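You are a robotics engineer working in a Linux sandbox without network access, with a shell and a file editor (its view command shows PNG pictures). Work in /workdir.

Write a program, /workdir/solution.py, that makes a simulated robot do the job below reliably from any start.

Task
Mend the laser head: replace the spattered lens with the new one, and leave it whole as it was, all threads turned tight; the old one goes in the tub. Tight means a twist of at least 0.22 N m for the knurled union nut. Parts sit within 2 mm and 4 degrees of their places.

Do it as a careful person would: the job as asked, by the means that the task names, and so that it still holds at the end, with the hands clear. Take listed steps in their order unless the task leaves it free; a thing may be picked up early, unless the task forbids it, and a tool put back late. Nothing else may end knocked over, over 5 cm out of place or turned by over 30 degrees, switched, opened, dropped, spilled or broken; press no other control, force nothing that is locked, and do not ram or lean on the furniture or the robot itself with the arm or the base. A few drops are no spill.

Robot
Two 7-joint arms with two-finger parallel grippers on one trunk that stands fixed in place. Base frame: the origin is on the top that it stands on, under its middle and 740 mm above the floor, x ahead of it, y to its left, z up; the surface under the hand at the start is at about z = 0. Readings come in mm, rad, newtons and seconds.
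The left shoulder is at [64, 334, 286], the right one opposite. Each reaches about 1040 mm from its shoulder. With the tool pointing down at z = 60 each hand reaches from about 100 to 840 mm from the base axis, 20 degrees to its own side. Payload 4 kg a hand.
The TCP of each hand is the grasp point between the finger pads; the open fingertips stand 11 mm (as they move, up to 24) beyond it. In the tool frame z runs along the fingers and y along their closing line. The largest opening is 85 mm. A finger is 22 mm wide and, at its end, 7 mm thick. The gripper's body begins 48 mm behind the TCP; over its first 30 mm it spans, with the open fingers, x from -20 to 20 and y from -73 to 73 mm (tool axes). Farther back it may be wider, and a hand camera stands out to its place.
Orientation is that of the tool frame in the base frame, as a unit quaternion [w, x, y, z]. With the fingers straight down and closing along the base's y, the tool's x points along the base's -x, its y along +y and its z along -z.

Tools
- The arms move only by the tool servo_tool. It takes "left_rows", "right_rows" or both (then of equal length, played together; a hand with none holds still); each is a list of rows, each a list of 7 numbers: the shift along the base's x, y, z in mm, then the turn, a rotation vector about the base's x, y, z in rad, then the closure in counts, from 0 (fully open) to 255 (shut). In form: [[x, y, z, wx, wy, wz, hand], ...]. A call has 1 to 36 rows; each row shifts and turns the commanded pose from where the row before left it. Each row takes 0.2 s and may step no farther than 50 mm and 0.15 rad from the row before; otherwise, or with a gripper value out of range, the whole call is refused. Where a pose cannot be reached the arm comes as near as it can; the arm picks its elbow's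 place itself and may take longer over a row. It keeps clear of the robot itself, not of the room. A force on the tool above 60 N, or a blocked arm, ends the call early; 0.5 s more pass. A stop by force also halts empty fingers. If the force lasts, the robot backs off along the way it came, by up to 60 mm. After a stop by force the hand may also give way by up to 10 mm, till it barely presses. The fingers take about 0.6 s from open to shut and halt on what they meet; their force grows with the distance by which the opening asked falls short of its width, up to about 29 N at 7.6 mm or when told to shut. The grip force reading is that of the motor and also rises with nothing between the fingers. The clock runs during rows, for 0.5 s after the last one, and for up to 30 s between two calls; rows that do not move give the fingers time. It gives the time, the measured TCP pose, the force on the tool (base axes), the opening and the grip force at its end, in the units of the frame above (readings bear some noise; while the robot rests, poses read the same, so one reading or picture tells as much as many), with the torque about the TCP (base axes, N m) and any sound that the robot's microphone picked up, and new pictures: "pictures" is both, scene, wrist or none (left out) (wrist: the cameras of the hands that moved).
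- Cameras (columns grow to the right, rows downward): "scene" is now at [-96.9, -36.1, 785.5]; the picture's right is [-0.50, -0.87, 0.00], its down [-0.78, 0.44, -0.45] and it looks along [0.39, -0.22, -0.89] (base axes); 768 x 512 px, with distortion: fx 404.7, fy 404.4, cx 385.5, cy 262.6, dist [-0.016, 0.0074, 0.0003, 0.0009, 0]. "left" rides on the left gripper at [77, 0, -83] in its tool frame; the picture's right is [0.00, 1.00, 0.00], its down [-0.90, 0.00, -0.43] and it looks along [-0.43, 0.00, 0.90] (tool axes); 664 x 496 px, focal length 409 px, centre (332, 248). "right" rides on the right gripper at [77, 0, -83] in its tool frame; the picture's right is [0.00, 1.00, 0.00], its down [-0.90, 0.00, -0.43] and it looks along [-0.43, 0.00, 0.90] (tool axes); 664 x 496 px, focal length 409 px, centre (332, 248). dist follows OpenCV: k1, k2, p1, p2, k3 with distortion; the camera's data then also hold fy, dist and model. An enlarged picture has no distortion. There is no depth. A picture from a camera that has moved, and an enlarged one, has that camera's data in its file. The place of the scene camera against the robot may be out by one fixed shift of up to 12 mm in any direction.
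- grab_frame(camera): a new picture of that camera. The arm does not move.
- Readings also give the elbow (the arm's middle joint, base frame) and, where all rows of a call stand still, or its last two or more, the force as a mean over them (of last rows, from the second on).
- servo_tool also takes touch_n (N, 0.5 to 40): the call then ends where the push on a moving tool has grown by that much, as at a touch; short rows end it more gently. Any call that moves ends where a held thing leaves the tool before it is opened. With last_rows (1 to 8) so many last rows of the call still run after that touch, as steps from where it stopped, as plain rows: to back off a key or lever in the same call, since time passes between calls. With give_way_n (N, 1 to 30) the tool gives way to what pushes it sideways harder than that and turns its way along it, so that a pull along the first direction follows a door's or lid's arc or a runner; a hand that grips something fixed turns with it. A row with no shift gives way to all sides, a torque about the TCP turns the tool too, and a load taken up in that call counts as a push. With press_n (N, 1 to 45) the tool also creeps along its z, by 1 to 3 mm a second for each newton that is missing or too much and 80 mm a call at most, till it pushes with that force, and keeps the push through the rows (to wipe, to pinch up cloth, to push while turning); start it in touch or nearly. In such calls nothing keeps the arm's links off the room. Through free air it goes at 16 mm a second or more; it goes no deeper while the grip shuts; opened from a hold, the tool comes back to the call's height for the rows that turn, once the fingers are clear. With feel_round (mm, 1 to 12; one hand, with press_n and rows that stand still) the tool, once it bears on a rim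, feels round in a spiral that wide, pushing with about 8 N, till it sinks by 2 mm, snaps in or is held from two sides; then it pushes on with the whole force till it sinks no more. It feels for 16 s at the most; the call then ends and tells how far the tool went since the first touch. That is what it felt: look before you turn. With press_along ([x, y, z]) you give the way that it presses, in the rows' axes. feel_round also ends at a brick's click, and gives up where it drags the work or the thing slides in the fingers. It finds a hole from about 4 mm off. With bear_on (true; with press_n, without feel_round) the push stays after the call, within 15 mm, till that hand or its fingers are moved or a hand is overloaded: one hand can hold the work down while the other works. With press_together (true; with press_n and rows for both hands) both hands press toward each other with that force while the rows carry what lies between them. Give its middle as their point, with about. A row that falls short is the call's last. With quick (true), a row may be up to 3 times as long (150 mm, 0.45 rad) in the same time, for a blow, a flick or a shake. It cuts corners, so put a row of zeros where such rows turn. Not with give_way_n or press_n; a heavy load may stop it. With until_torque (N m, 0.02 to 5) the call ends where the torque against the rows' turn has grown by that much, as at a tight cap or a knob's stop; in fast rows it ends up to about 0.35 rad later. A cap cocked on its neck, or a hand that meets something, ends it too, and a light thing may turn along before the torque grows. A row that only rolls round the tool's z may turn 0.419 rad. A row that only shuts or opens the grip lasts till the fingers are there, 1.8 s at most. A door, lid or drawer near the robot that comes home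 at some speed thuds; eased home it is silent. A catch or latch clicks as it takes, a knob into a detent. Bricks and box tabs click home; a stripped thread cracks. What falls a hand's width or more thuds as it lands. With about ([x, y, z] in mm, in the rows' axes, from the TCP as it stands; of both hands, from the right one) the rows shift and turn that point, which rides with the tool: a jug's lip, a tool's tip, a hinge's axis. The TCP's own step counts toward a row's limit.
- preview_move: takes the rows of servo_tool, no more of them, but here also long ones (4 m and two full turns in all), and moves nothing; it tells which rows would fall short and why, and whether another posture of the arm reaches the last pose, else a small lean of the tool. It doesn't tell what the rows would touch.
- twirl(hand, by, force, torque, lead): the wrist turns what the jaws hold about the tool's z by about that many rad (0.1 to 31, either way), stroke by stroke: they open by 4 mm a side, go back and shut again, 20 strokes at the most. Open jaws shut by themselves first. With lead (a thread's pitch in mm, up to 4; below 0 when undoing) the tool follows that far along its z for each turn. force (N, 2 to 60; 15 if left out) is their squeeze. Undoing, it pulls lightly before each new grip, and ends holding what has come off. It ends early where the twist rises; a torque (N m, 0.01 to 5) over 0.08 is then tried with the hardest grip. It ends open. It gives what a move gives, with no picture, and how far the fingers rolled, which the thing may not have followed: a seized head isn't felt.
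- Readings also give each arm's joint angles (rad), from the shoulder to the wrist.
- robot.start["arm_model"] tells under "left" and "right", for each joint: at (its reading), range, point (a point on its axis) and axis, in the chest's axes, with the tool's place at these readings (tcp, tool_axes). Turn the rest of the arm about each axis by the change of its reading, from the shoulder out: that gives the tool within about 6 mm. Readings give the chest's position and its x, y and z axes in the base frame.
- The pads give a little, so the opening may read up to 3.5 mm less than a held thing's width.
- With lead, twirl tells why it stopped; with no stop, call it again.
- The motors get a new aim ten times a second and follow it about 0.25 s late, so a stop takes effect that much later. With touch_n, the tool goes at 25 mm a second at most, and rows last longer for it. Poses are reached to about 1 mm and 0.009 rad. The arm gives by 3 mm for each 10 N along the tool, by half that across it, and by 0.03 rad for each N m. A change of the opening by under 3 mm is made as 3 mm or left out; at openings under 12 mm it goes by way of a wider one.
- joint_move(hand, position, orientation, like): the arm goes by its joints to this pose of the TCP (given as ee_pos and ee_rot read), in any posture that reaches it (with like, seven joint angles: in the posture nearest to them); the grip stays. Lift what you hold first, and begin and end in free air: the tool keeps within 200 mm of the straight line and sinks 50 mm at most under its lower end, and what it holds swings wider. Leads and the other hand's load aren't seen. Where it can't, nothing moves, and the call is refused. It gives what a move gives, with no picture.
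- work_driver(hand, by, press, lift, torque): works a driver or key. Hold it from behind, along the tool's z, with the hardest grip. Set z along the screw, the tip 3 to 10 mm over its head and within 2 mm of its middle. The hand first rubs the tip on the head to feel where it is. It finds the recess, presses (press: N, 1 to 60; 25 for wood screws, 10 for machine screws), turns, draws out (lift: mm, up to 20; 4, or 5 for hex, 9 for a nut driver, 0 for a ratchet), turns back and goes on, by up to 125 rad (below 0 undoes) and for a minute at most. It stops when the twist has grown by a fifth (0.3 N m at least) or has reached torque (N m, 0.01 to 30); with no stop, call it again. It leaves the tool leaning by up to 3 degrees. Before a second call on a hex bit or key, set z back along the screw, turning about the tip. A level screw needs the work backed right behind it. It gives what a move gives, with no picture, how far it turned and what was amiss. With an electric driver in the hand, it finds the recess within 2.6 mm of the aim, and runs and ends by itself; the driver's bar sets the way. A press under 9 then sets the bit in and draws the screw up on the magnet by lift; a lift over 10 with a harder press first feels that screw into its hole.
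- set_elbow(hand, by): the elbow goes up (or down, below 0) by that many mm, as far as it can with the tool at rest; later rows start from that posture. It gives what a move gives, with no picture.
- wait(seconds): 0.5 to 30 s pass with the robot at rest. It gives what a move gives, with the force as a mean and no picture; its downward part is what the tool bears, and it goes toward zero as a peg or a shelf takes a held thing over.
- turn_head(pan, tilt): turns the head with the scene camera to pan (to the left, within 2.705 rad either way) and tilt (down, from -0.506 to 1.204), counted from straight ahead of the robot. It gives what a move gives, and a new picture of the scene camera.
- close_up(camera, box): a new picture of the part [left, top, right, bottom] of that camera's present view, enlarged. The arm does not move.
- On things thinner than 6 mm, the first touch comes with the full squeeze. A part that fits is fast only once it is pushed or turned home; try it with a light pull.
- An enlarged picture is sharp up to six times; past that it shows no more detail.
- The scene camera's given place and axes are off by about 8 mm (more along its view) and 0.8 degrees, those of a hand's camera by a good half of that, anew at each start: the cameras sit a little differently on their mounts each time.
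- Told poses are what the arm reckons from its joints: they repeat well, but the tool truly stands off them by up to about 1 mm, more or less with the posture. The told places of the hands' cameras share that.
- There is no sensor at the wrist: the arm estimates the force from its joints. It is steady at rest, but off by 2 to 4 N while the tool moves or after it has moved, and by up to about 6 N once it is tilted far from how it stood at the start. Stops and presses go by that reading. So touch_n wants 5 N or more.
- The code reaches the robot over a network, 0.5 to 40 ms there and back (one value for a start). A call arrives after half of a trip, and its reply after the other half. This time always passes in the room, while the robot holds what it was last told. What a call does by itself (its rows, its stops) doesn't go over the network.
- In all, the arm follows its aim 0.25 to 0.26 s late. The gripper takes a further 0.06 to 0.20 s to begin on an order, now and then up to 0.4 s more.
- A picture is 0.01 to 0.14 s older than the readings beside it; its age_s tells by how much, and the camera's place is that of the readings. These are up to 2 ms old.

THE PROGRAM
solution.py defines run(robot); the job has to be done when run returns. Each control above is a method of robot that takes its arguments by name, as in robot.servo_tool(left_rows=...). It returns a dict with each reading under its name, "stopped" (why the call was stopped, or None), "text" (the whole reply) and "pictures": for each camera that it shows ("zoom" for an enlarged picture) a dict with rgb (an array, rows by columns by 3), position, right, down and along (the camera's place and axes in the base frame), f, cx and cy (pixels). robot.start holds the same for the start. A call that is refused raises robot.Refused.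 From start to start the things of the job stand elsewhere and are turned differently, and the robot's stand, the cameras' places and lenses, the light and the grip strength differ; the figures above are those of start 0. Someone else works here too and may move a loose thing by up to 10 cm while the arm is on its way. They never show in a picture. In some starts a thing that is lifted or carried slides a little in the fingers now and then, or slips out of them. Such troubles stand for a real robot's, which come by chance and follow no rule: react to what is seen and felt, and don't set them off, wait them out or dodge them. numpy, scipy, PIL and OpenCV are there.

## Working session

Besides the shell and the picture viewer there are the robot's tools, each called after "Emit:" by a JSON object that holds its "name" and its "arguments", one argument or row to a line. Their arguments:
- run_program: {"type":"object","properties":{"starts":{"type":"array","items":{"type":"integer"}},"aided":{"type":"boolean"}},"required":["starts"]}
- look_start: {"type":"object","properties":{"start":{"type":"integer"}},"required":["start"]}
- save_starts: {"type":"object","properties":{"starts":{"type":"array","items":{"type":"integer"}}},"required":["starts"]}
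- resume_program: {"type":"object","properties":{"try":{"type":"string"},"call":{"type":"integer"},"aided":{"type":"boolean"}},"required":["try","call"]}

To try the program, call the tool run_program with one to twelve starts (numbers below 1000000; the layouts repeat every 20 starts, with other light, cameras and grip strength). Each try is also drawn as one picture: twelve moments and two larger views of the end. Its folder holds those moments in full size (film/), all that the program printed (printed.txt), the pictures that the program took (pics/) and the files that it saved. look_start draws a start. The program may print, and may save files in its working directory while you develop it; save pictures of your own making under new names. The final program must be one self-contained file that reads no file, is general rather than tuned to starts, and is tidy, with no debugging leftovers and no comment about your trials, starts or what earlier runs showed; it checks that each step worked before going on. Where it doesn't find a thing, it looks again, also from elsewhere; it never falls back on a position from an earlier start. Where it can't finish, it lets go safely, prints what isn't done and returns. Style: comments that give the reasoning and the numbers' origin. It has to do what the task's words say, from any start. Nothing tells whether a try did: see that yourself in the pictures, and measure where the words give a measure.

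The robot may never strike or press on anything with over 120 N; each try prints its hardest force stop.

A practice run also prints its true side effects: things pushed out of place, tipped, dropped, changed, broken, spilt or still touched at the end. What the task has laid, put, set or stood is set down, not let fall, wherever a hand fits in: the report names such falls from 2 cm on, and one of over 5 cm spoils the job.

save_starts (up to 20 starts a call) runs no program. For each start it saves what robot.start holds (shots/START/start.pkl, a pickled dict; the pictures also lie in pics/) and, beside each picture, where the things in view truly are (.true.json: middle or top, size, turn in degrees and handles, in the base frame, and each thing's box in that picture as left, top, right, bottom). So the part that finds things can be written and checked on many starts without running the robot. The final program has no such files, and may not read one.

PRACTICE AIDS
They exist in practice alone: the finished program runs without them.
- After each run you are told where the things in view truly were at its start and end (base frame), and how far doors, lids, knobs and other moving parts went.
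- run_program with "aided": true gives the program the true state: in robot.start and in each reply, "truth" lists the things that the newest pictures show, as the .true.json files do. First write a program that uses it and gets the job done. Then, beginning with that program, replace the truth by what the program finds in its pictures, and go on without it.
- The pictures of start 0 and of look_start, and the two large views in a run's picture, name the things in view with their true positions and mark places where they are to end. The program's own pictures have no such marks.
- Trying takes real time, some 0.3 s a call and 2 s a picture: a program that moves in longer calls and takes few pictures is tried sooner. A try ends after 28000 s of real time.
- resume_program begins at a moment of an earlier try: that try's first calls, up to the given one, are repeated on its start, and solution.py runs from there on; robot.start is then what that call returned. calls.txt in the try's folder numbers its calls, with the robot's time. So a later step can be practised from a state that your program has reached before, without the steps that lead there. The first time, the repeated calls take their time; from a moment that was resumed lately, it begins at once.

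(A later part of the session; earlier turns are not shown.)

```bash
cd /workdir && for s in 5 0; do grep -v " pic " runs/017_start$s/out.txt | cut -c1-260 | head -40; done
```

```text
   6.8 #1    q left [-0.1   0.39  1.4   1.27 -0.39  1.79  0.42] [222.1 357.9 673.2] [280.0, 659.2, 428.2] 31 []
  13.7 #2    q right [-0.54  0.22  0.62  1.24 -0.13  1.72  0.14] [ 138.9 -385.   696. ] [279.4, -660.9, 430.7] 31 []
  20.4 #3    q left [ 1.48  0.14  0.65  1.76 -0.08  1.27  2.52] [ 72.1 268.8 701.9] [274.6, 48.0, 298.6] 31 []
  21.4 #4    q left [ 1.43  0.22  0.62  1.92 -0.14  1.05  2.58] [ 80.1 237.8 696.1] [274.4, 48.8, 228.9] 2 []
  21.4 #4 step 0.41
  26.3 #5    q left [ 1.93  0.82  1.81  1.93 -0.8   1.49 -1.4 ] [-37.9  32.  567.1] [274.9, 48.8, 228.7] 12 []
  30.4 #6    q left [-0.03  0.76 -1.61  1.88  0.78  1.37  1.55] [344.2 352.1 595.8] [275.2, 48.7, 229.3] 12 []
  34.6 #7    q left [ 1.93  0.82  1.81  1.93 -0.79  1.49 -1.4 ] [-38.2  33.2 568. ] [274.2, 48.0, 229.0] 12 []
  38.9 #8    q left [-0.03  0.76 -1.61  1.88  0.78  1.37  1.55] [345.3 351.  594.9] [274.7, 48.2, 229.1] 12 []
  41.3 #9 elbow [ 0.31  0.28 -0.76  1.89  0.22  1.06  2.18] [170.0, 302.0, 691.0] [274.   48.  228.7] time_s: 41.3 | left_ee_pos: [274.0, 48.0, 228.7] | left_ee_rot: [-0.001, 0.094, 0.996, -0.001] | left_ft_force: [0.2, 0.1, -1.0] | left_ft_torque: [-0.09, 0.0
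  42.0 #10    q left [ 0.3   0.28 -0.76  1.89  0.22  1.06  2.18] [169.  303.  691.8] [274.7, 49.5, 229.6] 1 []
  42.0 #10 step 0.24
  46.7 #11    q left [ 1.96  0.53  1.52  1.94 -0.56  1.23 -1.71] [-12.1 124.  646. ] [275.5, 48.9, 229.1] 20 []
  51.5 #12    q left [ 0.14  0.35 -1.    1.88  0.33  1.09  2.07] [200.1 319.1 683.1] [275.0, 48.8, 229.1] 21 []
  56.2 #13    q left [ 1.94  0.45  1.42  1.94 -0.48  1.18 -1.8 ] [  2.1 149.  662. ] [275.1, 49.3, 229.5] 20 []
  61.2 #14    q left [ 0.09  0.38 -1.09  1.89  0.39  1.1   2.  ] [213.1 324.8 678. ] [275.3, 48.9, 229.1] 21 []
  62.7 #15 elbow [ 0.31  0.28 -0.75  1.89  0.22  1.06  2.18] [167.9, 303.1, 691.9] [275.3  49.  229.2] time_s: 62.7 | left_ee_pos: [275.3, 49.0, 229.2] | left_ee_rot: [0.003, 0.096, 0.995, 0.0] | left_ft_force: [-0.4, 0.3, -0.7] | left_ft_torque: [-0.16, 0.08,
  63.4 #16    q left [ 0.3   0.27 -0.76  1.89  0.22  1.06  2.18] [165.8 303.8 692. ] [274.7, 50.1, 230.4] 1 []
  63.4 #16 step 0.14
  70.9 #17    q left [ 0.93  0.19  0.01  1.91 -0.    1.03 -2.38] [113.2 269.1 699.1] [274.3, 49.9, 229.7] 35 []
  78.5 #18    q left [ 0.31  0.27 -0.74  1.89  0.21  1.06  2.19] [165.8 303.1 692. ] [275.1, 49.8, 230.0] 35 []
  86.0 #19    q left [ 0.93  0.19  0.02  1.91  0.    1.03 -2.38] [113.1 267.9 698.9] [274.7, 50.0, 229.8] 35 []
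  93.5 #20    q left [ 0.32  0.27 -0.73  1.89  0.21  1.06  2.2 ] [166.  302.  691.9] [274.9, 49.7, 229.9] 35 []
  95.2 #21 elbow [ 0.67  0.21 -0.28  1.9   0.07  1.04  2.35] [130.9, 280.1, 698.0] [274.8  49.7 230. ] time_s: 95.2 | left_ee_pos: [274.8, 49.7, 230.0] | left_ee_rot: [-0.001, 0.096, 0.995, -0.001] | left_ft_force: [-0.9, -0.1, -0.9] | left_ft_torque: [-0.28, 
  95.9 #22    q left [ 0.67  0.21 -0.29  1.9   0.07  1.04  2.35] [130.9 280.1 698. ] [274.9, 49.7, 229.8] 1 []
   6.9 #1    q left [-0.22  0.29  1.12  1.26 -0.27  1.74  0.29] [183.  365.9 686.9] [279.7, 660.3, 428.6] 31 []
  10.9 #2    q right [-0.33  0.26  0.92  1.25 -0.2   1.73  0.22] [ 163.  -374.   691.9] [280.2, -660.1, 430.5] 17 []
  18.3 #3    q left [ 1.18  0.35 -0.18  1.46  0.06  1.33  2.36] [118.9 200.1 681.9] [174.3, -101.6, 299.8] 34 []
  19.2 #4    q left [ 1.18  0.41 -0.19  1.61  0.09  1.13  2.33] [129.1 179.2 672.8] [174.4, -101.6, 229.0] 2 []
  19.2 #4 step 0.41
  23.9 #5    q left [ 2.1   0.71  1.38  1.65 -0.71  1.39 -1.71] [-73.2  83.9 601. ] [175.3, -101.1, 230.1] 12 []
  28.1 #6    q left [ 0.56  0.93 -1.56  1.59  0.94  1.54  1.58] [350.  161.9 541. ] [175.4, -101.4, 229.8] 12 []
  32.3 #7    q left [ 2.11  0.73  1.41  1.65 -0.73  1.41 -1.68] [-78.   79.1 594. ] [174.9, -101.6, 230.0] 12 []
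  36.4 #8    q left [ 0.56  0.98 -1.61  1.59  0.97  1.59  1.55] [359. 156. 526.] [175.5, -101.2, 229.8] 12 []
  39.7 #9 elbow [ 1.15  0.41 -0.22  1.61  0.09  1.13  2.32] [131.9, 179.9, 672.1] [ 174.8 -101.7  229.3] time_s: 39.7 | left_ee_pos: [174.8, -101.7, 229.3] | left_ee_rot: [0.0, 0.285, 0.959, -0.001] | left_ft_force: [-0.1, -0.1, 1.4] | left_ft_torque: [0.0, 0.
  40.5 #10    q left [ 1.15  0.41 -0.22  1.61  0.09  1.13  2.33] [133.  181.  673.2] [175.1, -100.8, 229.2] 1 []
  40.5 #10 step 0.24
  45.3 #11    q left [ 2.02  0.58  1.14  1.65 -0.55  1.27 -1.86] [-35.  115.  634.9] [174.6, -100.7, 229.7] 20 []
  50.1 #12    q left [ 0.77  0.53 -0.83  1.6   0.41  1.19  2.04] [213.9 191.9 652. ] [174.9, -100.7, 230.0] 21 []
  54.9 #13    q left [ 1.98  0.54  1.04  1.65 -0.49  1.24 -1.91] [-21.  124.1 643.9] [174.4, -100.3, 229.5] 20 []
  59.9 #14    q left [ 0.77  0.53 -0.83  1.6   0.41  1.2   2.04] [215.  191.  651.1] [174.6, -100.7, 229.9] 21 []
  61.5 #15 elbow [ 0.99  0.44 -0.46  1.61  0.21  1.15  2.22] [162.1, 186.0, 668.0] [ 174.7 -100.9  229.9] time_s: 61.5 | left_ee_pos: [174.7, -100.9, 229.9] | left_ee_rot: [0.0, 0.287, 0.958, -0.001] | left_ft_force: [-0.2, -0.5, 0.9] | left_ft_torque: [0.0, -
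  62.2 #16    q left [ 0.99  0.44 -0.46  1.61  0.21  1.15  2.22] [162.1 186.  668. ] [174.7, -100.9, 229.9] 1 []
  62.2 #16 step 0.14
  69.7 #17    q left [ 1.75  0.43  0.64  1.64 -0.28  1.16 -2.12] [ 35.1 151.9 666.1] [174.8, -100.7, 230.0] 35 []
  77.2 #18    q left [ 0.99  0.44 -0.47  1.61  0.21  1.14  2.22] [161.1 186.8 668.1] [174.7, -100.2, 229.5] 35 []
  84.8 #19    q left [ 1.75  0.43  0.63  1.64 -0.27  1.16 -2.13] [ 35.  151.2 666.2] [174.7, -100.8, 229.6] 35 []
  92.5 #20    q left [ 1.    0.43 -0.45  1.61  0.21  1.15  2.23] [158.9 186.2 669.1] [174.8, -100.2, 230.4] 35 []
  93.9 #21 elbow [ 1.22  0.4  -0.13  1.62  0.06  1.13  2.36] [121.0, 179.0, 674.0] [ 174.6 -100.5  230.3] time_s: 93.9 | left_ee_pos: [174.6, -100.5, 230.3] | left_ee_rot: [0.002, 0.287, 0.958, 0.001] | left_ft_force: [0.3, 1.0, 1.0] | left_ft_torque: [-0.05, 
  94.6 #22    q left [ 1.22  0.4  -0.13  1.62  0.06  1.13  2.36] [121. 179. 674.] [174.6, -100.5, 230.2] 1 []
```

```bash
cd /workdir && ls -la . src dev && wc -l src/* && cat src/a_head.py src/d_arm.py
```

```text
.:
total 112
drwxr-xr-x  8 agent agent  4096 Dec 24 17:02 .
drwxr-xr-x 22 root  root   4096 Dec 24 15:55 ..
drwxr-xr-x  2 agent agent  4096 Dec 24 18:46 dev
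drwxr-xr-x  2 agent agent  4096 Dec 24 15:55 pics
drwxr-xr-x 29 agent agent  4096 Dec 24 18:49 runs
drwxr-xr-x 22 agent agent  4096 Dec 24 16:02 shots
-rw-r--r--  1 agent agent 78456 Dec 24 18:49 solution.py
drwxr-xr-x  2 agent agent  4096 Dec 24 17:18 src
drwxr-xr-x  3 agent agent  4096 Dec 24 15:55 start0

dev:
total 96
drwxr-xr-x 2 agent agent 4096 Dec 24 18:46 .
drwxr-xr-x 8 agent agent 4096 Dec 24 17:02 ..
-rw-r--r-- 1 agent agent 5238 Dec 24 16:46 base.py
-rwxr-xr-x 1 agent agent  224 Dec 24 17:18 build.sh
-rw-r--r-- 1 agent agent 3352 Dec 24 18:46 dbg.py
-rw-r--r-- 1 agent agent  936 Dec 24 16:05 e1.py
-rw-r--r-- 1 agent agent  961 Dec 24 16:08 e2.py
-rw-r--r-- 1 agent agent  591 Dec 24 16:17 e3.py
-rw-r--r-- 1 agent agent 1718 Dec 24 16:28 e4.py
-rw-r--r-- 1 agent agent  935 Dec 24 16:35 e5.py
-rw-r--r-- 1 agent agent 3313 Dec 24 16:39 e6.py
-rw-r--r-- 1 agent agent 2251 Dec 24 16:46 e7.py
-rw-r--r-- 1 agent agent 1269 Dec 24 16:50 e8.py
-rw-r--r-- 1 agent agent  964 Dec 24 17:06 e9.py
-rw-r--r-- 1 agent agent  169 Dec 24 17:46 ed.py
-rwxr-xr-x 1 agent agent  228 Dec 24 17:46 lg.sh
-rw-r--r-- 1 agent agent  429 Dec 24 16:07 m.py
-rw-r--r-- 1 agent agent  424 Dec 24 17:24 sh.py
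-rw-r--r-- 1 agent agent  682 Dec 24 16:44 show.py
-rw-r--r-- 1 agent agent 2254 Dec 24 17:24 vt.py
-rw-r--r-- 1 agent agent  754 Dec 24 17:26 x1.py
-rw-r--r-- 1 agent agent  962 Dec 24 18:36 x2.py
-rw-r--r-- 1 agent agent  843 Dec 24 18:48 x3.py

src:
total 92
drwxr-xr-x 2 agent agent  4096 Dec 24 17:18 .
drwxr-xr-x 8 agent agent  4096 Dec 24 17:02 ..
-rw-r--r-- 1 agent agent  2538 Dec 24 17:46 a_head.py
-rw-r--r-- 1 agent agent 13823 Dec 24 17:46 b_vision.py
-rw-r--r-- 1 agent agent  7509 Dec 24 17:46 c_find.py
-rw-r--r-- 1 agent agent  9349 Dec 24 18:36 d_arm.py
-rw-r--r-- 1 agent agent  5394 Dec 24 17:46 e_room.py
-rw-r--r-- 1 agent agent 35648 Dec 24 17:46 f_job.py
   97 src/a_head.py
  254 src/b_vision.py
  147 src/c_find.py
  185 src/d_arm.py
  111 src/e_room.py
  714 src/f_job.py
 1508 total
"""Mend the laser head: nut off, nozzle off, spattered lens into the tub, new lens in, nozzle on, nut tight.

Lengths are in mm, angles in rad, forces in N, and places in the base frame, unless said otherwise.
"""
from collections import namedtuple

import cv2
import numpy as np
from scipy.optimize import least_squares
from scipy.spatial.transform import Rotation

UP = np.array([0.0, 0.0, 1.0])


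class Setback(Exception):
    """One attempt went wrong; the step can be tried again."""


class Slip(Setback):
    """The part in the fingers has left them."""

    def __init__(self, part):
        super().__init__(f"the {part.name} slipped out of the fingers")
        self.part = part


class Trouble(Exception):
    """A step could not be done, though it was tried again."""


# ---------------------------------------------------------------- geometry

def turn(vector):
    return Rotation.from_rotvec(vector).as_matrix()


def turn_of(matrix):
    return Rotation.from_matrix(matrix).as_rotvec()


def unit(v):
    v = np.asarray(v, float)
    return v / np.maximum(np.linalg.norm(v, axis=-1, keepdims=True), 1e-12)


def norm(v):
    return float(np.linalg.norm(v))


def wrap(angle):
    return (angle + np.pi) % (2 * np.pi) - np.pi


def at(place, z):
    return np.array([place[0], place[1], z], float)


def angle_between(a, b):
    return float(np.arctan2(norm(np.cross(a, b)), np.dot(a, b)))


def swing(a, b):
    """The shortest turn that takes direction a to direction b, as a rotation vector."""
    about = np.cross(a, b)
    if norm(about) < 1e-9:
        about = np.cross(a, [0.6, 0.8, 0.0] if abs(a[2]) > 0.5 else UP)
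    return unit(about) * angle_between(a, b)


class Pose(namedtuple("Pose", "foot axis")):
    """Where a round part is: the middle of its underside, and the direction from there to its top."""

    @property
    def axes(self):
        return turn(swing(UP, self.axis))

    @property
    def tilt(self):
        return angle_between(self.axis, UP)

    def point(self, height):
        return self.foot + height * self.axis

    def lifted(self, by):
        return Pose(self.foot + by * UP, self.axis)

    def changed(self, step):
        """Shifted by step[:3] and leant by step[3:]."""
        return Pose(self.foot + step[:3], unit(self.axes @ [step[3], step[4], 1.0]))

    def seen_from(self, origin, axes):
        return Pose(axes.T @ (self.foot - origin), axes.T @ self.axis)

    def carried_by(self, origin, axes):
        return Pose(origin + axes @ self.foot, axes @ self.axis)


# ---------------------------------------------------------------- the arms

FINGERS_DOWN = np.diag([1.0, -1.0, -1.0])    # the camera's side of the tool toward the base's x
WINDING = 2.4    # the wrist turns this far either way before the elbow has to sink for it


def tool_axes(heading, along=-UP):
    """The tool with its camera's side toward this heading, then leant so that the fingers point along."""
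    return turn(swing(-UP, along)) @ turn(heading * UP) @ FINGERS_DOWN


def heading_of(axes):
    side = turn(swing(axes[:, 2], -UP)) @ axes[:, 0]
    return np.arctan2(side[1], side[0])


def fingertip(gap):
    """How far the tips stand beyond the TCP: they swing on 57 mm links, from 11 mm (open) to 24 mm (shut)."""
    return 11 + 57.15 * (np.sqrt(1 - (gap / 114.3 - 0.1) ** 2) - 0.765)


def finger_hulls(gap):
    """Corners, in the tool's axes, of the pads, the fingers' backs, the links and the palm, with a little to spare."""
    y, z = gap / 2, fingertip(gap)
    outlines = ([(11.5, y, z), (11.5, y + 8, z), (11.5, y, z - 39), (11.5, y + 8, z - 39)],
                [(8, y + 6, z - 8), (8, y + 13, z - 14), (14, y + 20, z - 42), (14, y + 3, z - 42)],
                [(18, y + 4, z - 42), (18, y + 16, z - 42), (20, y + 1, -70), (20, y + 33, z - 56), (20, y + 33, -70)],
                [(22, 0, -47), (22, 25, -47), (22, 0, -70), (22, 25, -70)])
    return [np.array([(sx * a, sy * b, c) for a, b, c in outline for sx in (-1, 1)])
            for outline in outlines for sy in (-1, 1)]


def hand_points(gap):
    """Points all over the hand, in the tool's axes: fingers, palm, wrist and camera."""
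    points = [(hull[:, None] + t * (hull[None] - hull[:, None])).reshape(-1, 3)
              for hull in finger_hulls(gap) for t in (0.25, 0.5)]
    ring = np.array([[np.cos(a), np.sin(a), 0] for a in np.arange(20) * np.pi / 10])
    points += [radius * ring + z * UP for radius, z in (
        (20, -48), (42, -78), (48, -110), (50, -150), (60, -220), (65, -270), (70, -320))]
    points += [radius * ring + [82, 0, z] for radius, z in ((0, -61), (20, -66), (32, -85), (32, -105))]
    return np.unique(np.vstack(points).round(), axis=0)


class Arm:
    def __init__(self, robot, side):
        self.robot, self.side = robot, side
        self.sign = 1 if side == "left" else -1
        self.shoulder = np.array([64.0, self.sign * 334.0, 286.0])
        self.note(robot.start)
        self.aim, self.closure = (self.place, self.axes), 0
        picture = robot.start["pictures"][side]
        self.camera = self.axes.T @ (picture["position"] - self.place), self.axes.T @ camera_axes(picture)
        self.green = bench_colour(picture)
        self.head = None    # the head's axis as this arm finds it, once its camera is calibrated
        self.load = None    # the part in its fingers,
        self.grip = None    # and that part's pose in the tool's axes

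    def note(self, reply):
        def read(name):
            return np.array(reply[f"{self.side}_{name}"], float)
        self.place, self.axes = read("ee_pos"), Rotation.from_quat(read("ee_rot")[[1, 2, 3, 0]]).as_matrix()
        self.force, self.torque, self.gap = read("ft_force"), read("ft_torque"), float(read("finger_gap"))
        self.wrist_turn = -self.sign * read("joint angles")[6]

    # Reach and the wrist's winding

    def to_wrist(self, place, axes):
        return place - 309.5 * axes[:, 2] - self.shoulder

    def reaches(self, place, axes):
        """The elbow folds to 230 mm and stretches to 735 mm; this keeps some way from both."""
        return 243 < norm(self.to_wrist(place, axes)) < 710

    def bearing(self, place, axes):
        return np.arctan2(*self.to_wrist(place, axes)[1::-1])

    def winding(self, place, axes):
        """How far the wrist is turned from its middle, where the camera is on the side away from the shoulder."""
        return wrap(heading_of(axes) - self.bearing(place, axes))

    def wound(self, place, winding):
        """The tool's axes, fingers down, with the wrist turned so far."""
        return tool_axes(self.bearing(place, FINGERS_DOWN) + winding)

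    # Moves

    def path(self, stops, step=45.0, turn_step=0.14):
        """Poses, one for each row, through these stops; the wrist never winds over its ends."""
        place, axes = self.aim
        winding = self.wrist_turn + wrap(self.winding(place, axes) - self.wrist_turn)
        poses = []
        for to, to_axes in stops:
            bearing_change = wrap(self.bearing(to, to_axes) - self.bearing(place, axes))
            twist = wrap(heading_of(to_axes) - heading_of(axes))
            if abs(twist) > 0.05:
                twist = self.winding(to, to_axes) - winding + bearing_change
            lean, to_lean = swing(-UP, axes[:, 2]), swing(-UP, to_axes[:, 2])
            count = int(max(norm(to - place) / step, (abs(twist) + norm(to_lean - lean)) / turn_step)) + 1
            for t in np.arange(1, count + 1) / count:
                poses.append((place + t * (to - place), turn(lean + t * (to_lean - lean))
                              @ turn((heading_of(axes) + t * twist) * UP) @ FINGERS_DOWN))
            place, axes, winding = to, to_axes, winding + twist - bearing_change
        return poses

    def rows(self, poses):
        return [[*(b[0] - a[0]).tolist(), *turn_of(b[1] @ a[1].T).tolist(), self.closure]
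                for a, b in zip([self.aim] + poses, poses)]

    def can_follow(self, stops):
        rows = self.rows(self.path(stops, 150.0, 0.7))
        return "every row is in reach" in self.robot.preview_move(**{self.side + "_rows": rows})["text"]

    def follow(self, poses, **stop_at):
        """Play these poses. Tells whether the touch or torque asked for ended it; other stops are setbacks."""
        for first in range(0, len(poses), 36):
            batch = poses[first:first + 36]
            reply = self.robot.servo_tool(**{self.side + "_rows": self.rows(batch)}, **stop_at)
            self.note(reply)
            self.aim = batch[-1]
            short = norm(self.place - self.aim[0]) > 8 or norm(turn_of(self.axes @ self.aim[1].T)) > 0.15
            if reply["stopped"] or short:
                self.aim = self.place, self.axes
            if self.load and (self.gap < self.load.width - 6 or "left the tool" in (reply["stopped"] or "")):
                part, self.load = self.load, None
                part.pose = self.grip.carried_by(self.place, self.axes)
                raise Slip(part)
            if reply["stopped"] and stop_at:
                return True
            if reply["stopped"] or short:
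                raise Setback(f"the {self.side} arm did not get where it should")
        # The arm's own aim and the one kept here drift apart by the readings' rounding; free moves take that out.
        if norm(self.force) < 2.5:
            self.aim = self.aim[0] + 0.2 * (self.place - self.aim[0]), self.aim[1]
        return False

    def go(self, place, axes=None, step=45.0, **stop_at):
        return self.follow(self.path([(place, self.aim[1] if axes is None else axes)], step), **stop_at)

    def wind(self, winding):
        self.roll(winding - self.winding(*self.aim))

    def advance(self, by, step=45.0, **stop_at):
        """Move along the fingers."""
        return self.go(self.aim[0] + by * self.aim[1][:, 2], step=step, **stop_at)

    def roll(self, by, rise=0.0, step=0.41, **stop_at):
        """Turn about the tool's own axis, counterclockwise from behind the hand."""
        (place, axes), count = self.aim, int(abs(by) / step) + 1
        return self.follow([(place - t * rise * axes[:, 2], axes @ turn(-t * by * UP))
                            for t in np.arange(1, count + 1) / count], **stop_at)

    def swivel(self, centre, by, step=0.05):
        """Turn about the upright through this point, counterclockwise from above."""
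        (place, axes), count = self.aim, int(abs(by) / step) + 1
        turns = [turn(t * by * UP) for t in np.arange(1, count + 1) / count]
        self.follow([(centre + each @ (place - centre), each @ axes) for each in turns])

    def open_to(self, gap):
        self.closure = int(np.clip(round(255 * (1 - gap / 85)), 0, 255))
        self.follow([self.aim])

    # Pictures

    def view(self, picture):
        hidden = [self.place + hull @ self.axes.T for hull in finger_hulls(self.gap)]
        return View(picture, self.place + self.axes @ self.camera[0], self.axes @ self.camera[1], self.green, hidden)

    def look(self):
        picture = self.robot.grab_frame(camera=self.side)["pictures"][self.side]
        self.green = bench_colour(picture)
        return dbg_view(self, self.view(picture), picture)  #D
        return self.view(picture)

    def look_at(self, point, radius):
        """An enlarged picture of all within this radius of a point."""
        picture = self.robot.start["pictures"][self.side]
        whole, size = self.view(picture), np.array(picture["rgb"].shape[1::-1])
        half = np.minimum(radius * whole.scale(point) * size / size[1], size / 2)
        middle = np.clip(whole.project(point), half, size - half)
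        box = [int(v) for v in (*(middle - half), *(middle + half))]
        picture = self.robot.close_up(camera=self.side, box=box)["pictures"]["zoom"]
        return dbg_view(self, self.view(picture), picture)  #D
        return self.view(picture)
```

```bash
cd /workdir && cat src/b_vision.py
```

```text
# ---------------------------------------------------------------- the parts' shapes

class Shape:
    """A solid of revolution, given by its outline: (radius, height, stuff of the face up to the next point)."""

    def __init__(self, *outlines):
        faces = [(a, b) for line in outlines for a, b in zip(line, line[1:])]
        self.r0, self.z0, self.r1, self.z1 = np.array([[*a[:2], *b[:2]] for a, b in faces], float).T
        self.stuff = np.array([a[2] for a, _ in faces] + ["air"])
        self.rings = sorted({p[:2] for line in outlines for p in line if p[0] > 0})
        self.radius, self.height = self.r0.max(), self.z0.max()

    def cast(self, eye, rays):
        """For each ray from the eye (in the shape's own axes): how far it gets, and the face it meets (-1: none)."""
        flat = self.z0 == self.z1
        slope = (self.r1 - self.r0) / np.where(flat, 1.0, self.z1 - self.z0)
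        dx, dy, dz = rays.T[:, :, None]
        r_eye = self.r0 + slope * (eye[2] - self.z0)
        a = dx ** 2 + dy ** 2 - (slope * dz) ** 2
        b = eye[0] * dx + eye[1] * dy - r_eye * slope * dz
        c = eye[0] ** 2 + eye[1] ** 2 - r_eye ** 2
        with np.errstate(all="ignore"):
            t = (self.z0 - eye[2]) / dz
            r = np.hypot(eye[0] + t * dx, eye[1] + t * dy)
            reach = np.where(flat & (t > 0) & ((r - self.r0) * (r - self.r1) <= 0), t, np.inf)
            for sign in (-1, 1):
                t = (-b + sign * np.sqrt(b * b - a * c)) / a
                z = eye[2] + t * dz
                reach = np.where(~flat & (t > 0) & (t < reach) & ((z - self.z0) * (z - self.z1) <= 0), t, reach)
        nearest = reach.min(axis=1)
        return nearest, np.where(np.isfinite(nearest), reach.argmin(axis=1), -1)

    def points(self, pose, spacing=8.0):
        """Points all over its surface."""
        count = int(max(self.height, self.radius) / spacing) + 2
        r, z = (np.linspace(a, b, count).reshape(-1, 1) for a, b in ((self.r0, self.r1), (self.z0, self.z1)))
        a = np.linspace(0, 2 * np.pi, int(2 * np.pi * self.radius / spacing), endpoint=False)
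        return pose.foot + np.stack([r * np.cos(a), r * np.sin(a), z + 0 * a], -1).reshape(-1, 3) @ pose.axes.T

    def resting(self, spot, axis):
        """Its pose with its axis this way, its middle over the spot and its lowest point on it."""
        lowest = min(z * axis[2] - r * norm(axis[:2]) for r, z in self.rings)
        return Pose(at(spot - axis * self.height / 2, spot[2] - lowest), axis)

    def lines(self, eye, spacing):
        """Points, with their tangents, on all rims and on the flanks' outlines as seen from the eye."""
        points, tangents = [], []
        for r, z in self.rings:
            a = np.linspace(0, 2 * np.pi, max(16, int(2 * np.pi * r / spacing)), endpoint=False)
            points.append(np.c_[r * np.cos(a), r * np.sin(a), np.full(len(a), z)])
            tangents.append(np.c_[-np.sin(a), np.cos(a), 0 * a])
        for r0, z0, r1, z1 in zip(self.r0, self.z0, self.r1, self.z1):
            count = int(abs(z1 - z0) / spacing)
            grazing = (r0 + (r1 - r0) * (eye[2] - z0) / (z1 - z0)) / max(norm(eye[:2]), 1e-6) if count else 1
            if abs(grazing) < 1:
                for a in np.arctan2(eye[1], eye[0]) + np.arccos(grazing) * np.array([-1, 1]):
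                    ends = np.array([[r * np.cos(a), r * np.sin(a), z] for r, z in ((r0, z0), (r1, z1))])
                    points.append(ends[0] + np.outer((np.arange(count) + 0.5) / count, ends[1] - ends[0]))
                    tangents.append(np.tile(unit(ends[1] - ends[0]), (count, 1)))
        return np.vstack(points), np.vstack(tangents)


def raised(outline, by):
    return [(r, z + by, stuff) for r, z, stuff in outline]


# The outlines are measured in enlarged pictures of the parts.
LENS_OUTLINE = [(0, 7.2, "glass"), (13.1, 7.2, "blue"), (13.1, 14, "blue"), (14.1, 15, "blue"), (17.45, 15, "blue"),
                (17.95, 14.5, "blue"), (17.95, 0.6, "blue"), (17.35, 0, "blue"), (14.1, 0, "blue"), (13.1, 1, "blue"),
                (13.1, 4, "glass"), (0, 4, "")]
NOZZLE_OUTLINE = [(0, 70, "hollow"), (1.8, 70, "hollow"), (1.8, 84, "copper"), (4, 84, "copper"),
                  (10.65, 60.2, "copper"), (10.35, 55.5, "steel"), (10.9, 55, "steel"), (10.9, 17.6, "brass"),
                  (17.92, 17.6, "brass"), (17.92, 6, "brass"), (12.5, 6, "brass"), (12.5, 0, "brass"),
                  (7.6, 0, "bore"), (7.6, 17, "bore"), (0, 17, "")]
NUT_OUTLINE = [(12, 32, "hollow"), (12, 34.3, "dark"), (13, 35, "dark"), (26.2, 35, "dark"), (26.7, 1.6, "dark"),
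               (25, 0, "dark"), (22, 0, "hollow"), (22, 32, "hollow"), (12, 32, "")]
NECK_OUTLINE = [(0, 97, "window"), (11.9, 97, "window"), (11.9, 99, "steel"), (18.5, 99, "steel"),
                (18.5, 101, "steel"), (19.7, 102, "steel"), (22, 102, "steel"), (22, 90, "steel"), (0, 90, "")]


# ---------------------------------------------------------------- pictures

USUAL_GREEN = np.float32([95, 130, 105])


def ramp(x, low, high):
    return np.clip((x - low) / (high - low), 0, 1)


def camera_axes(picture):
    return np.array([picture["right"], picture["down"], picture["along"]], float).T


def bench_colour(picture):
    """The bench's green as this camera shows it in this light."""
    pixels = picture["rgb"][::4, ::4].reshape(-1, 3).astype(np.float32)
    green = pixels[(pixels[:, 1] > 1.15 * pixels[:, 0]) & (pixels[:, 1] > 1.04 * pixels[:, 2])]
    return np.median(green, axis=0) if len(green) > 500 else USUAL_GREEN


class View:
    """A picture with its camera's place and axes (columns: right, down, along)."""

    def __init__(self, picture, eye, axes, bench, hidden=()):
        self.eye, self.axes, self.f = eye, axes, picture["f"]
        self.centre = np.array([picture["cx"], picture["cy"]]) - 0.5    # counted from the first pixel's middle
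        self.rgb = cv2.GaussianBlur(picture["rgb"].astype(np.float32), (0, 0), 0.7)
        self.bench = bench
        self.clear = np.ones(self.rgb.shape[:2], np.uint8)
        for corners in hidden:
            ahead = corners[(corners - eye) @ axes[:, 2] > 5]
            cv2.fillConvexPoly(self.clear, cv2.convexHull(self.project(ahead).astype(np.int32)), 0)
        self.maps = {}

    def project(self, points):
        d = (np.asarray(points) - self.eye) @ self.axes
        return self.centre + self.f * d[..., :2] / np.maximum(d[..., 2:], 1e-3)

    def rays(self, pixels):
        d = (np.asarray(pixels, float) - self.centre) / self.f
        return unit(np.concatenate([d, np.ones_like(d[..., :1])], axis=-1) @ self.axes.T)

    def on_level(self, pixels, z):
        rays = self.rays(pixels)
        return self.eye + rays * (z - self.eye[2]) / np.minimum(rays[..., 2:], -1e-3)

    def scale(self, points):
        """Pixels to the mm at these points."""
        return self.f / np.maximum((np.asarray(points) - self.eye) @ self.axes[:, 2], 1e-3)

    @staticmethod
    def sample(image, pixels):
        pixels = np.clip(pixels, -9999, 9999).astype(np.float32)
        pixels = pixels if pixels.ndim == 3 else pixels[:, None]
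        return cv2.remap(image, pixels[..., 0], pixels[..., 1], cv2.INTER_LINEAR, borderValue=0)

    def shows(self, pixels):
        """Which of these pixels lie in the picture and are not behind the fingers."""
        return self.sample(self.clear, pixels).reshape(pixels.shape[:-1]) > 0

    def like(self, stuff):
        """How much each pixel has this stuff's colour, 0 to 1; None for stuff without a colour of its own.

        The colours are first scaled so that the bench has its usual green, which takes out light and cast.
        """
        if stuff not in self.maps:
            r, g, b = np.moveaxis(self.rgb * (USUAL_GREEN / self.bench), 2, 0)
            top = np.maximum(np.maximum(r, g), b) + 8
            green = g - (r + b) / 2
            tests = {
                "bench": lambda: ramp((g - np.maximum(r, b)) / top, 0.04, 0.10) * ramp(green, 9, 15),
                "blue": lambda: ramp((b - g) / top, 0.17, 0.33) * ramp((b - r) / top, 0.2, 0.4),
                "window": lambda: ramp(r, 90, 50),
                "hollow": lambda: ramp(top, 60, 30),
                "red": lambda: ramp((r - g) / top, 0.25, 0.4) * ramp((g - b) / top, 0.11, 0.05),
                "copper": lambda: ramp((r - g) / top, 0.18, 0.32) * ramp((g - b) / top, 0.05, 0.13),
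                "brass": lambda: ramp((np.minimum(r, g) - b) / top, 0.17, 0.33) * ramp((r - g) / top, 0.42, 0.3),
                "dark": lambda: ramp(top, 150, 115) * ramp(green, 19, 9) * ramp(abs(r - b) / top, 0.3, 0.18),
            }
            self.maps[stuff] = tests[stuff]().astype(np.float32) if stuff in tests else None
        return self.maps[stuff]


def meet(view, shape, pose, pixels):
    """How far the rays of these pixels get, and which faces of the shape they meet."""
    return shape.cast(pose.axes.T @ (view.eye - pose.foot), view.rays(pixels) @ pose.axes)


Edges = namedtuple("Edges", "points normals targets tried")


def find_edges(view, shape, pose, reach, screens=()):
    """Look across each visible border between two stuffs, up to reach mm either way, for where it truly is."""
    points, tangents = shape.lines(pose.axes.T @ (view.eye - pose.foot), 1.5)
    world = pose.foot + points @ pose.axes.T
    pixels = view.project(world)
    normals = unit((view.project(world + 0.1 * tangents @ pose.axes.T) - pixels)[:, ::-1] * [1, -1])
    across = normals * view.scale(world)[:, None]    # one mm across the border, in pixels
    distance = np.linalg.norm(world - view.eye, axis=1)
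    (far_a, face_a), (far_b, face_b) = (meet(view, shape, pose, pixels + s * across) for s in (-0.1, 0.1))
    stuff_a, stuff_b = shape.stuff[face_a], shape.stuff[face_b]
    keep = (stuff_a != stuff_b) & (np.minimum(far_a, far_b) > distance - 3)
    keep &= view.shows(pixels - 1.5 * across) & view.shows(pixels + 1.5 * across)
    for other in screens:
        for s in (-2, 2):
            keep &= meet(view, *other, pixels + s * across)[0] > distance
    coloured = [s for s in set(shape.stuff) if view.like(s) is not None]
    keep &= np.isin(stuff_a, coloured) | np.isin(stuff_b, coloured)
    points, pixels, normals, across, stuff_a, stuff_b = (
        v[keep] for v in (points, pixels, normals, across, stuff_a, stuff_b))
    if not len(points):
        return Edges(points, normals, pixels, 0)
    grain = 1 / view.scale(pose.foot)    # one pixel, in mm
    reach = max(reach, 1.5 * grain)
    step = max(0.06, reach / 30)
    half = int(np.ceil(max(0.8, reach / 4, 2 * grain) / step))
    offsets = np.arange(-int(reach / step) - half, int(reach / step) + half + 1) * step
    track = pixels[:, None] + offsets[None, :, None] * across[:, None]
    seen = view.shows(track)

    def rise(signal, width):
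        """Mean after less mean before, for each offset within reach."""
        total = np.cumsum(signal, axis=1) - signal / 2
        part = lambda k: total[:, half + k:total.shape[1] - half + k]
        return (part(width) - 2 * part(0) + part(-width)) / width

    score = 0
    for stuff in coloured:
        side = (stuff_b == stuff).astype(float) - (stuff_a == stuff)
        score = score + side[:, None] * rise(view.sample(view.like(stuff), track), half)
    score = score * (seen[:, :-2 * half] & seen[:, 2 * half:])
    inner = offsets[half:-half]
    best = (score * (1 - 0.3 * (inner / reach) ** 2)).argmax(axis=1)
    good = score.max(axis=1) > 0.3
    # The colour maps are not linear in the light, so the steepest change of the colour itself sets the place.
    width = min(half, max(1, int(max(0.2, grain) / step)))
    steep = np.linalg.norm(rise(view.sample(view.rgb, track), width), axis=2)
    steep = steep * (abs(inner - inner[best][:, None]) <= max(0.4, 2 * width * step))
    weight = np.maximum(steep - 0.6 * steep.max(axis=1, keepdims=True), 0) + 1e-9
    found = (weight * inner).sum(axis=1) / weight.sum(axis=1)
    return Edges(points[good], normals[good], (pixels + found[:, None] * across)[good], len(points))


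def misfit(view, pose, edges):
    """How far, in mm, the shape's borders lie from those found."""
    world = pose.foot + edges.points @ pose.axes.T
    return ((view.project(world) - edges.targets) * edges.normals).sum(axis=1) / view.scale(world)


FREE = np.array([30, 30, 10, 0.4, 0.4])          # how far a fit may stray from its guess: x, y, z, two leans
STANDING = np.array([30, 30, 0.02, 1e-4, 1e-4])


def fit(view, shape, guess, freedom=FREE, reach=6.0, screens=()):
    """The pose that lays the shape's borders on the picture's, and the share of them that then agree."""
    step, pose, agree = np.zeros(5), guess, 0.0
    for span in [reach] + [s for s in (6.0, 4.0, 2.5, 1.5, 1.0, 0.7) if s <= reach]:
        edges = find_edges(view, shape, pose, span, screens)
        if len(edges.points) < 12:
            return pose, 0.0
        spread = max(span / 5, 0.4 / view.scale(pose.foot))
        # Height and lean show only in small differences, so they stay near the guess until the rest is close.
        scale = freedom * [1, 1, *[min(1, 1 / span ** 2)] * 3]
        for _ in range(4):
            base = misfit(view, guess.changed(step), edges)
            slopes = np.array([misfit(view, guess.changed(step + 1e-4 * e), edges) - base for e in np.eye(5)]).T / 1e-4
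            weight = 0.2 / (spread ** 2 + base ** 2)    # neighbouring points err alike: five count as one
            step = step - np.linalg.solve(slopes.T @ (weight[:, None] * slopes) + np.diag(scale ** -2),
                                          slopes.T @ (weight * base) + step / scale ** 2)
        pose = guess.changed(step)
        agree = (abs(misfit(view, pose, edges)) < max(0.5, 0.8 / view.scale(pose.foot))).sum() / max(edges.tried, 40)
    return pose, agree
```

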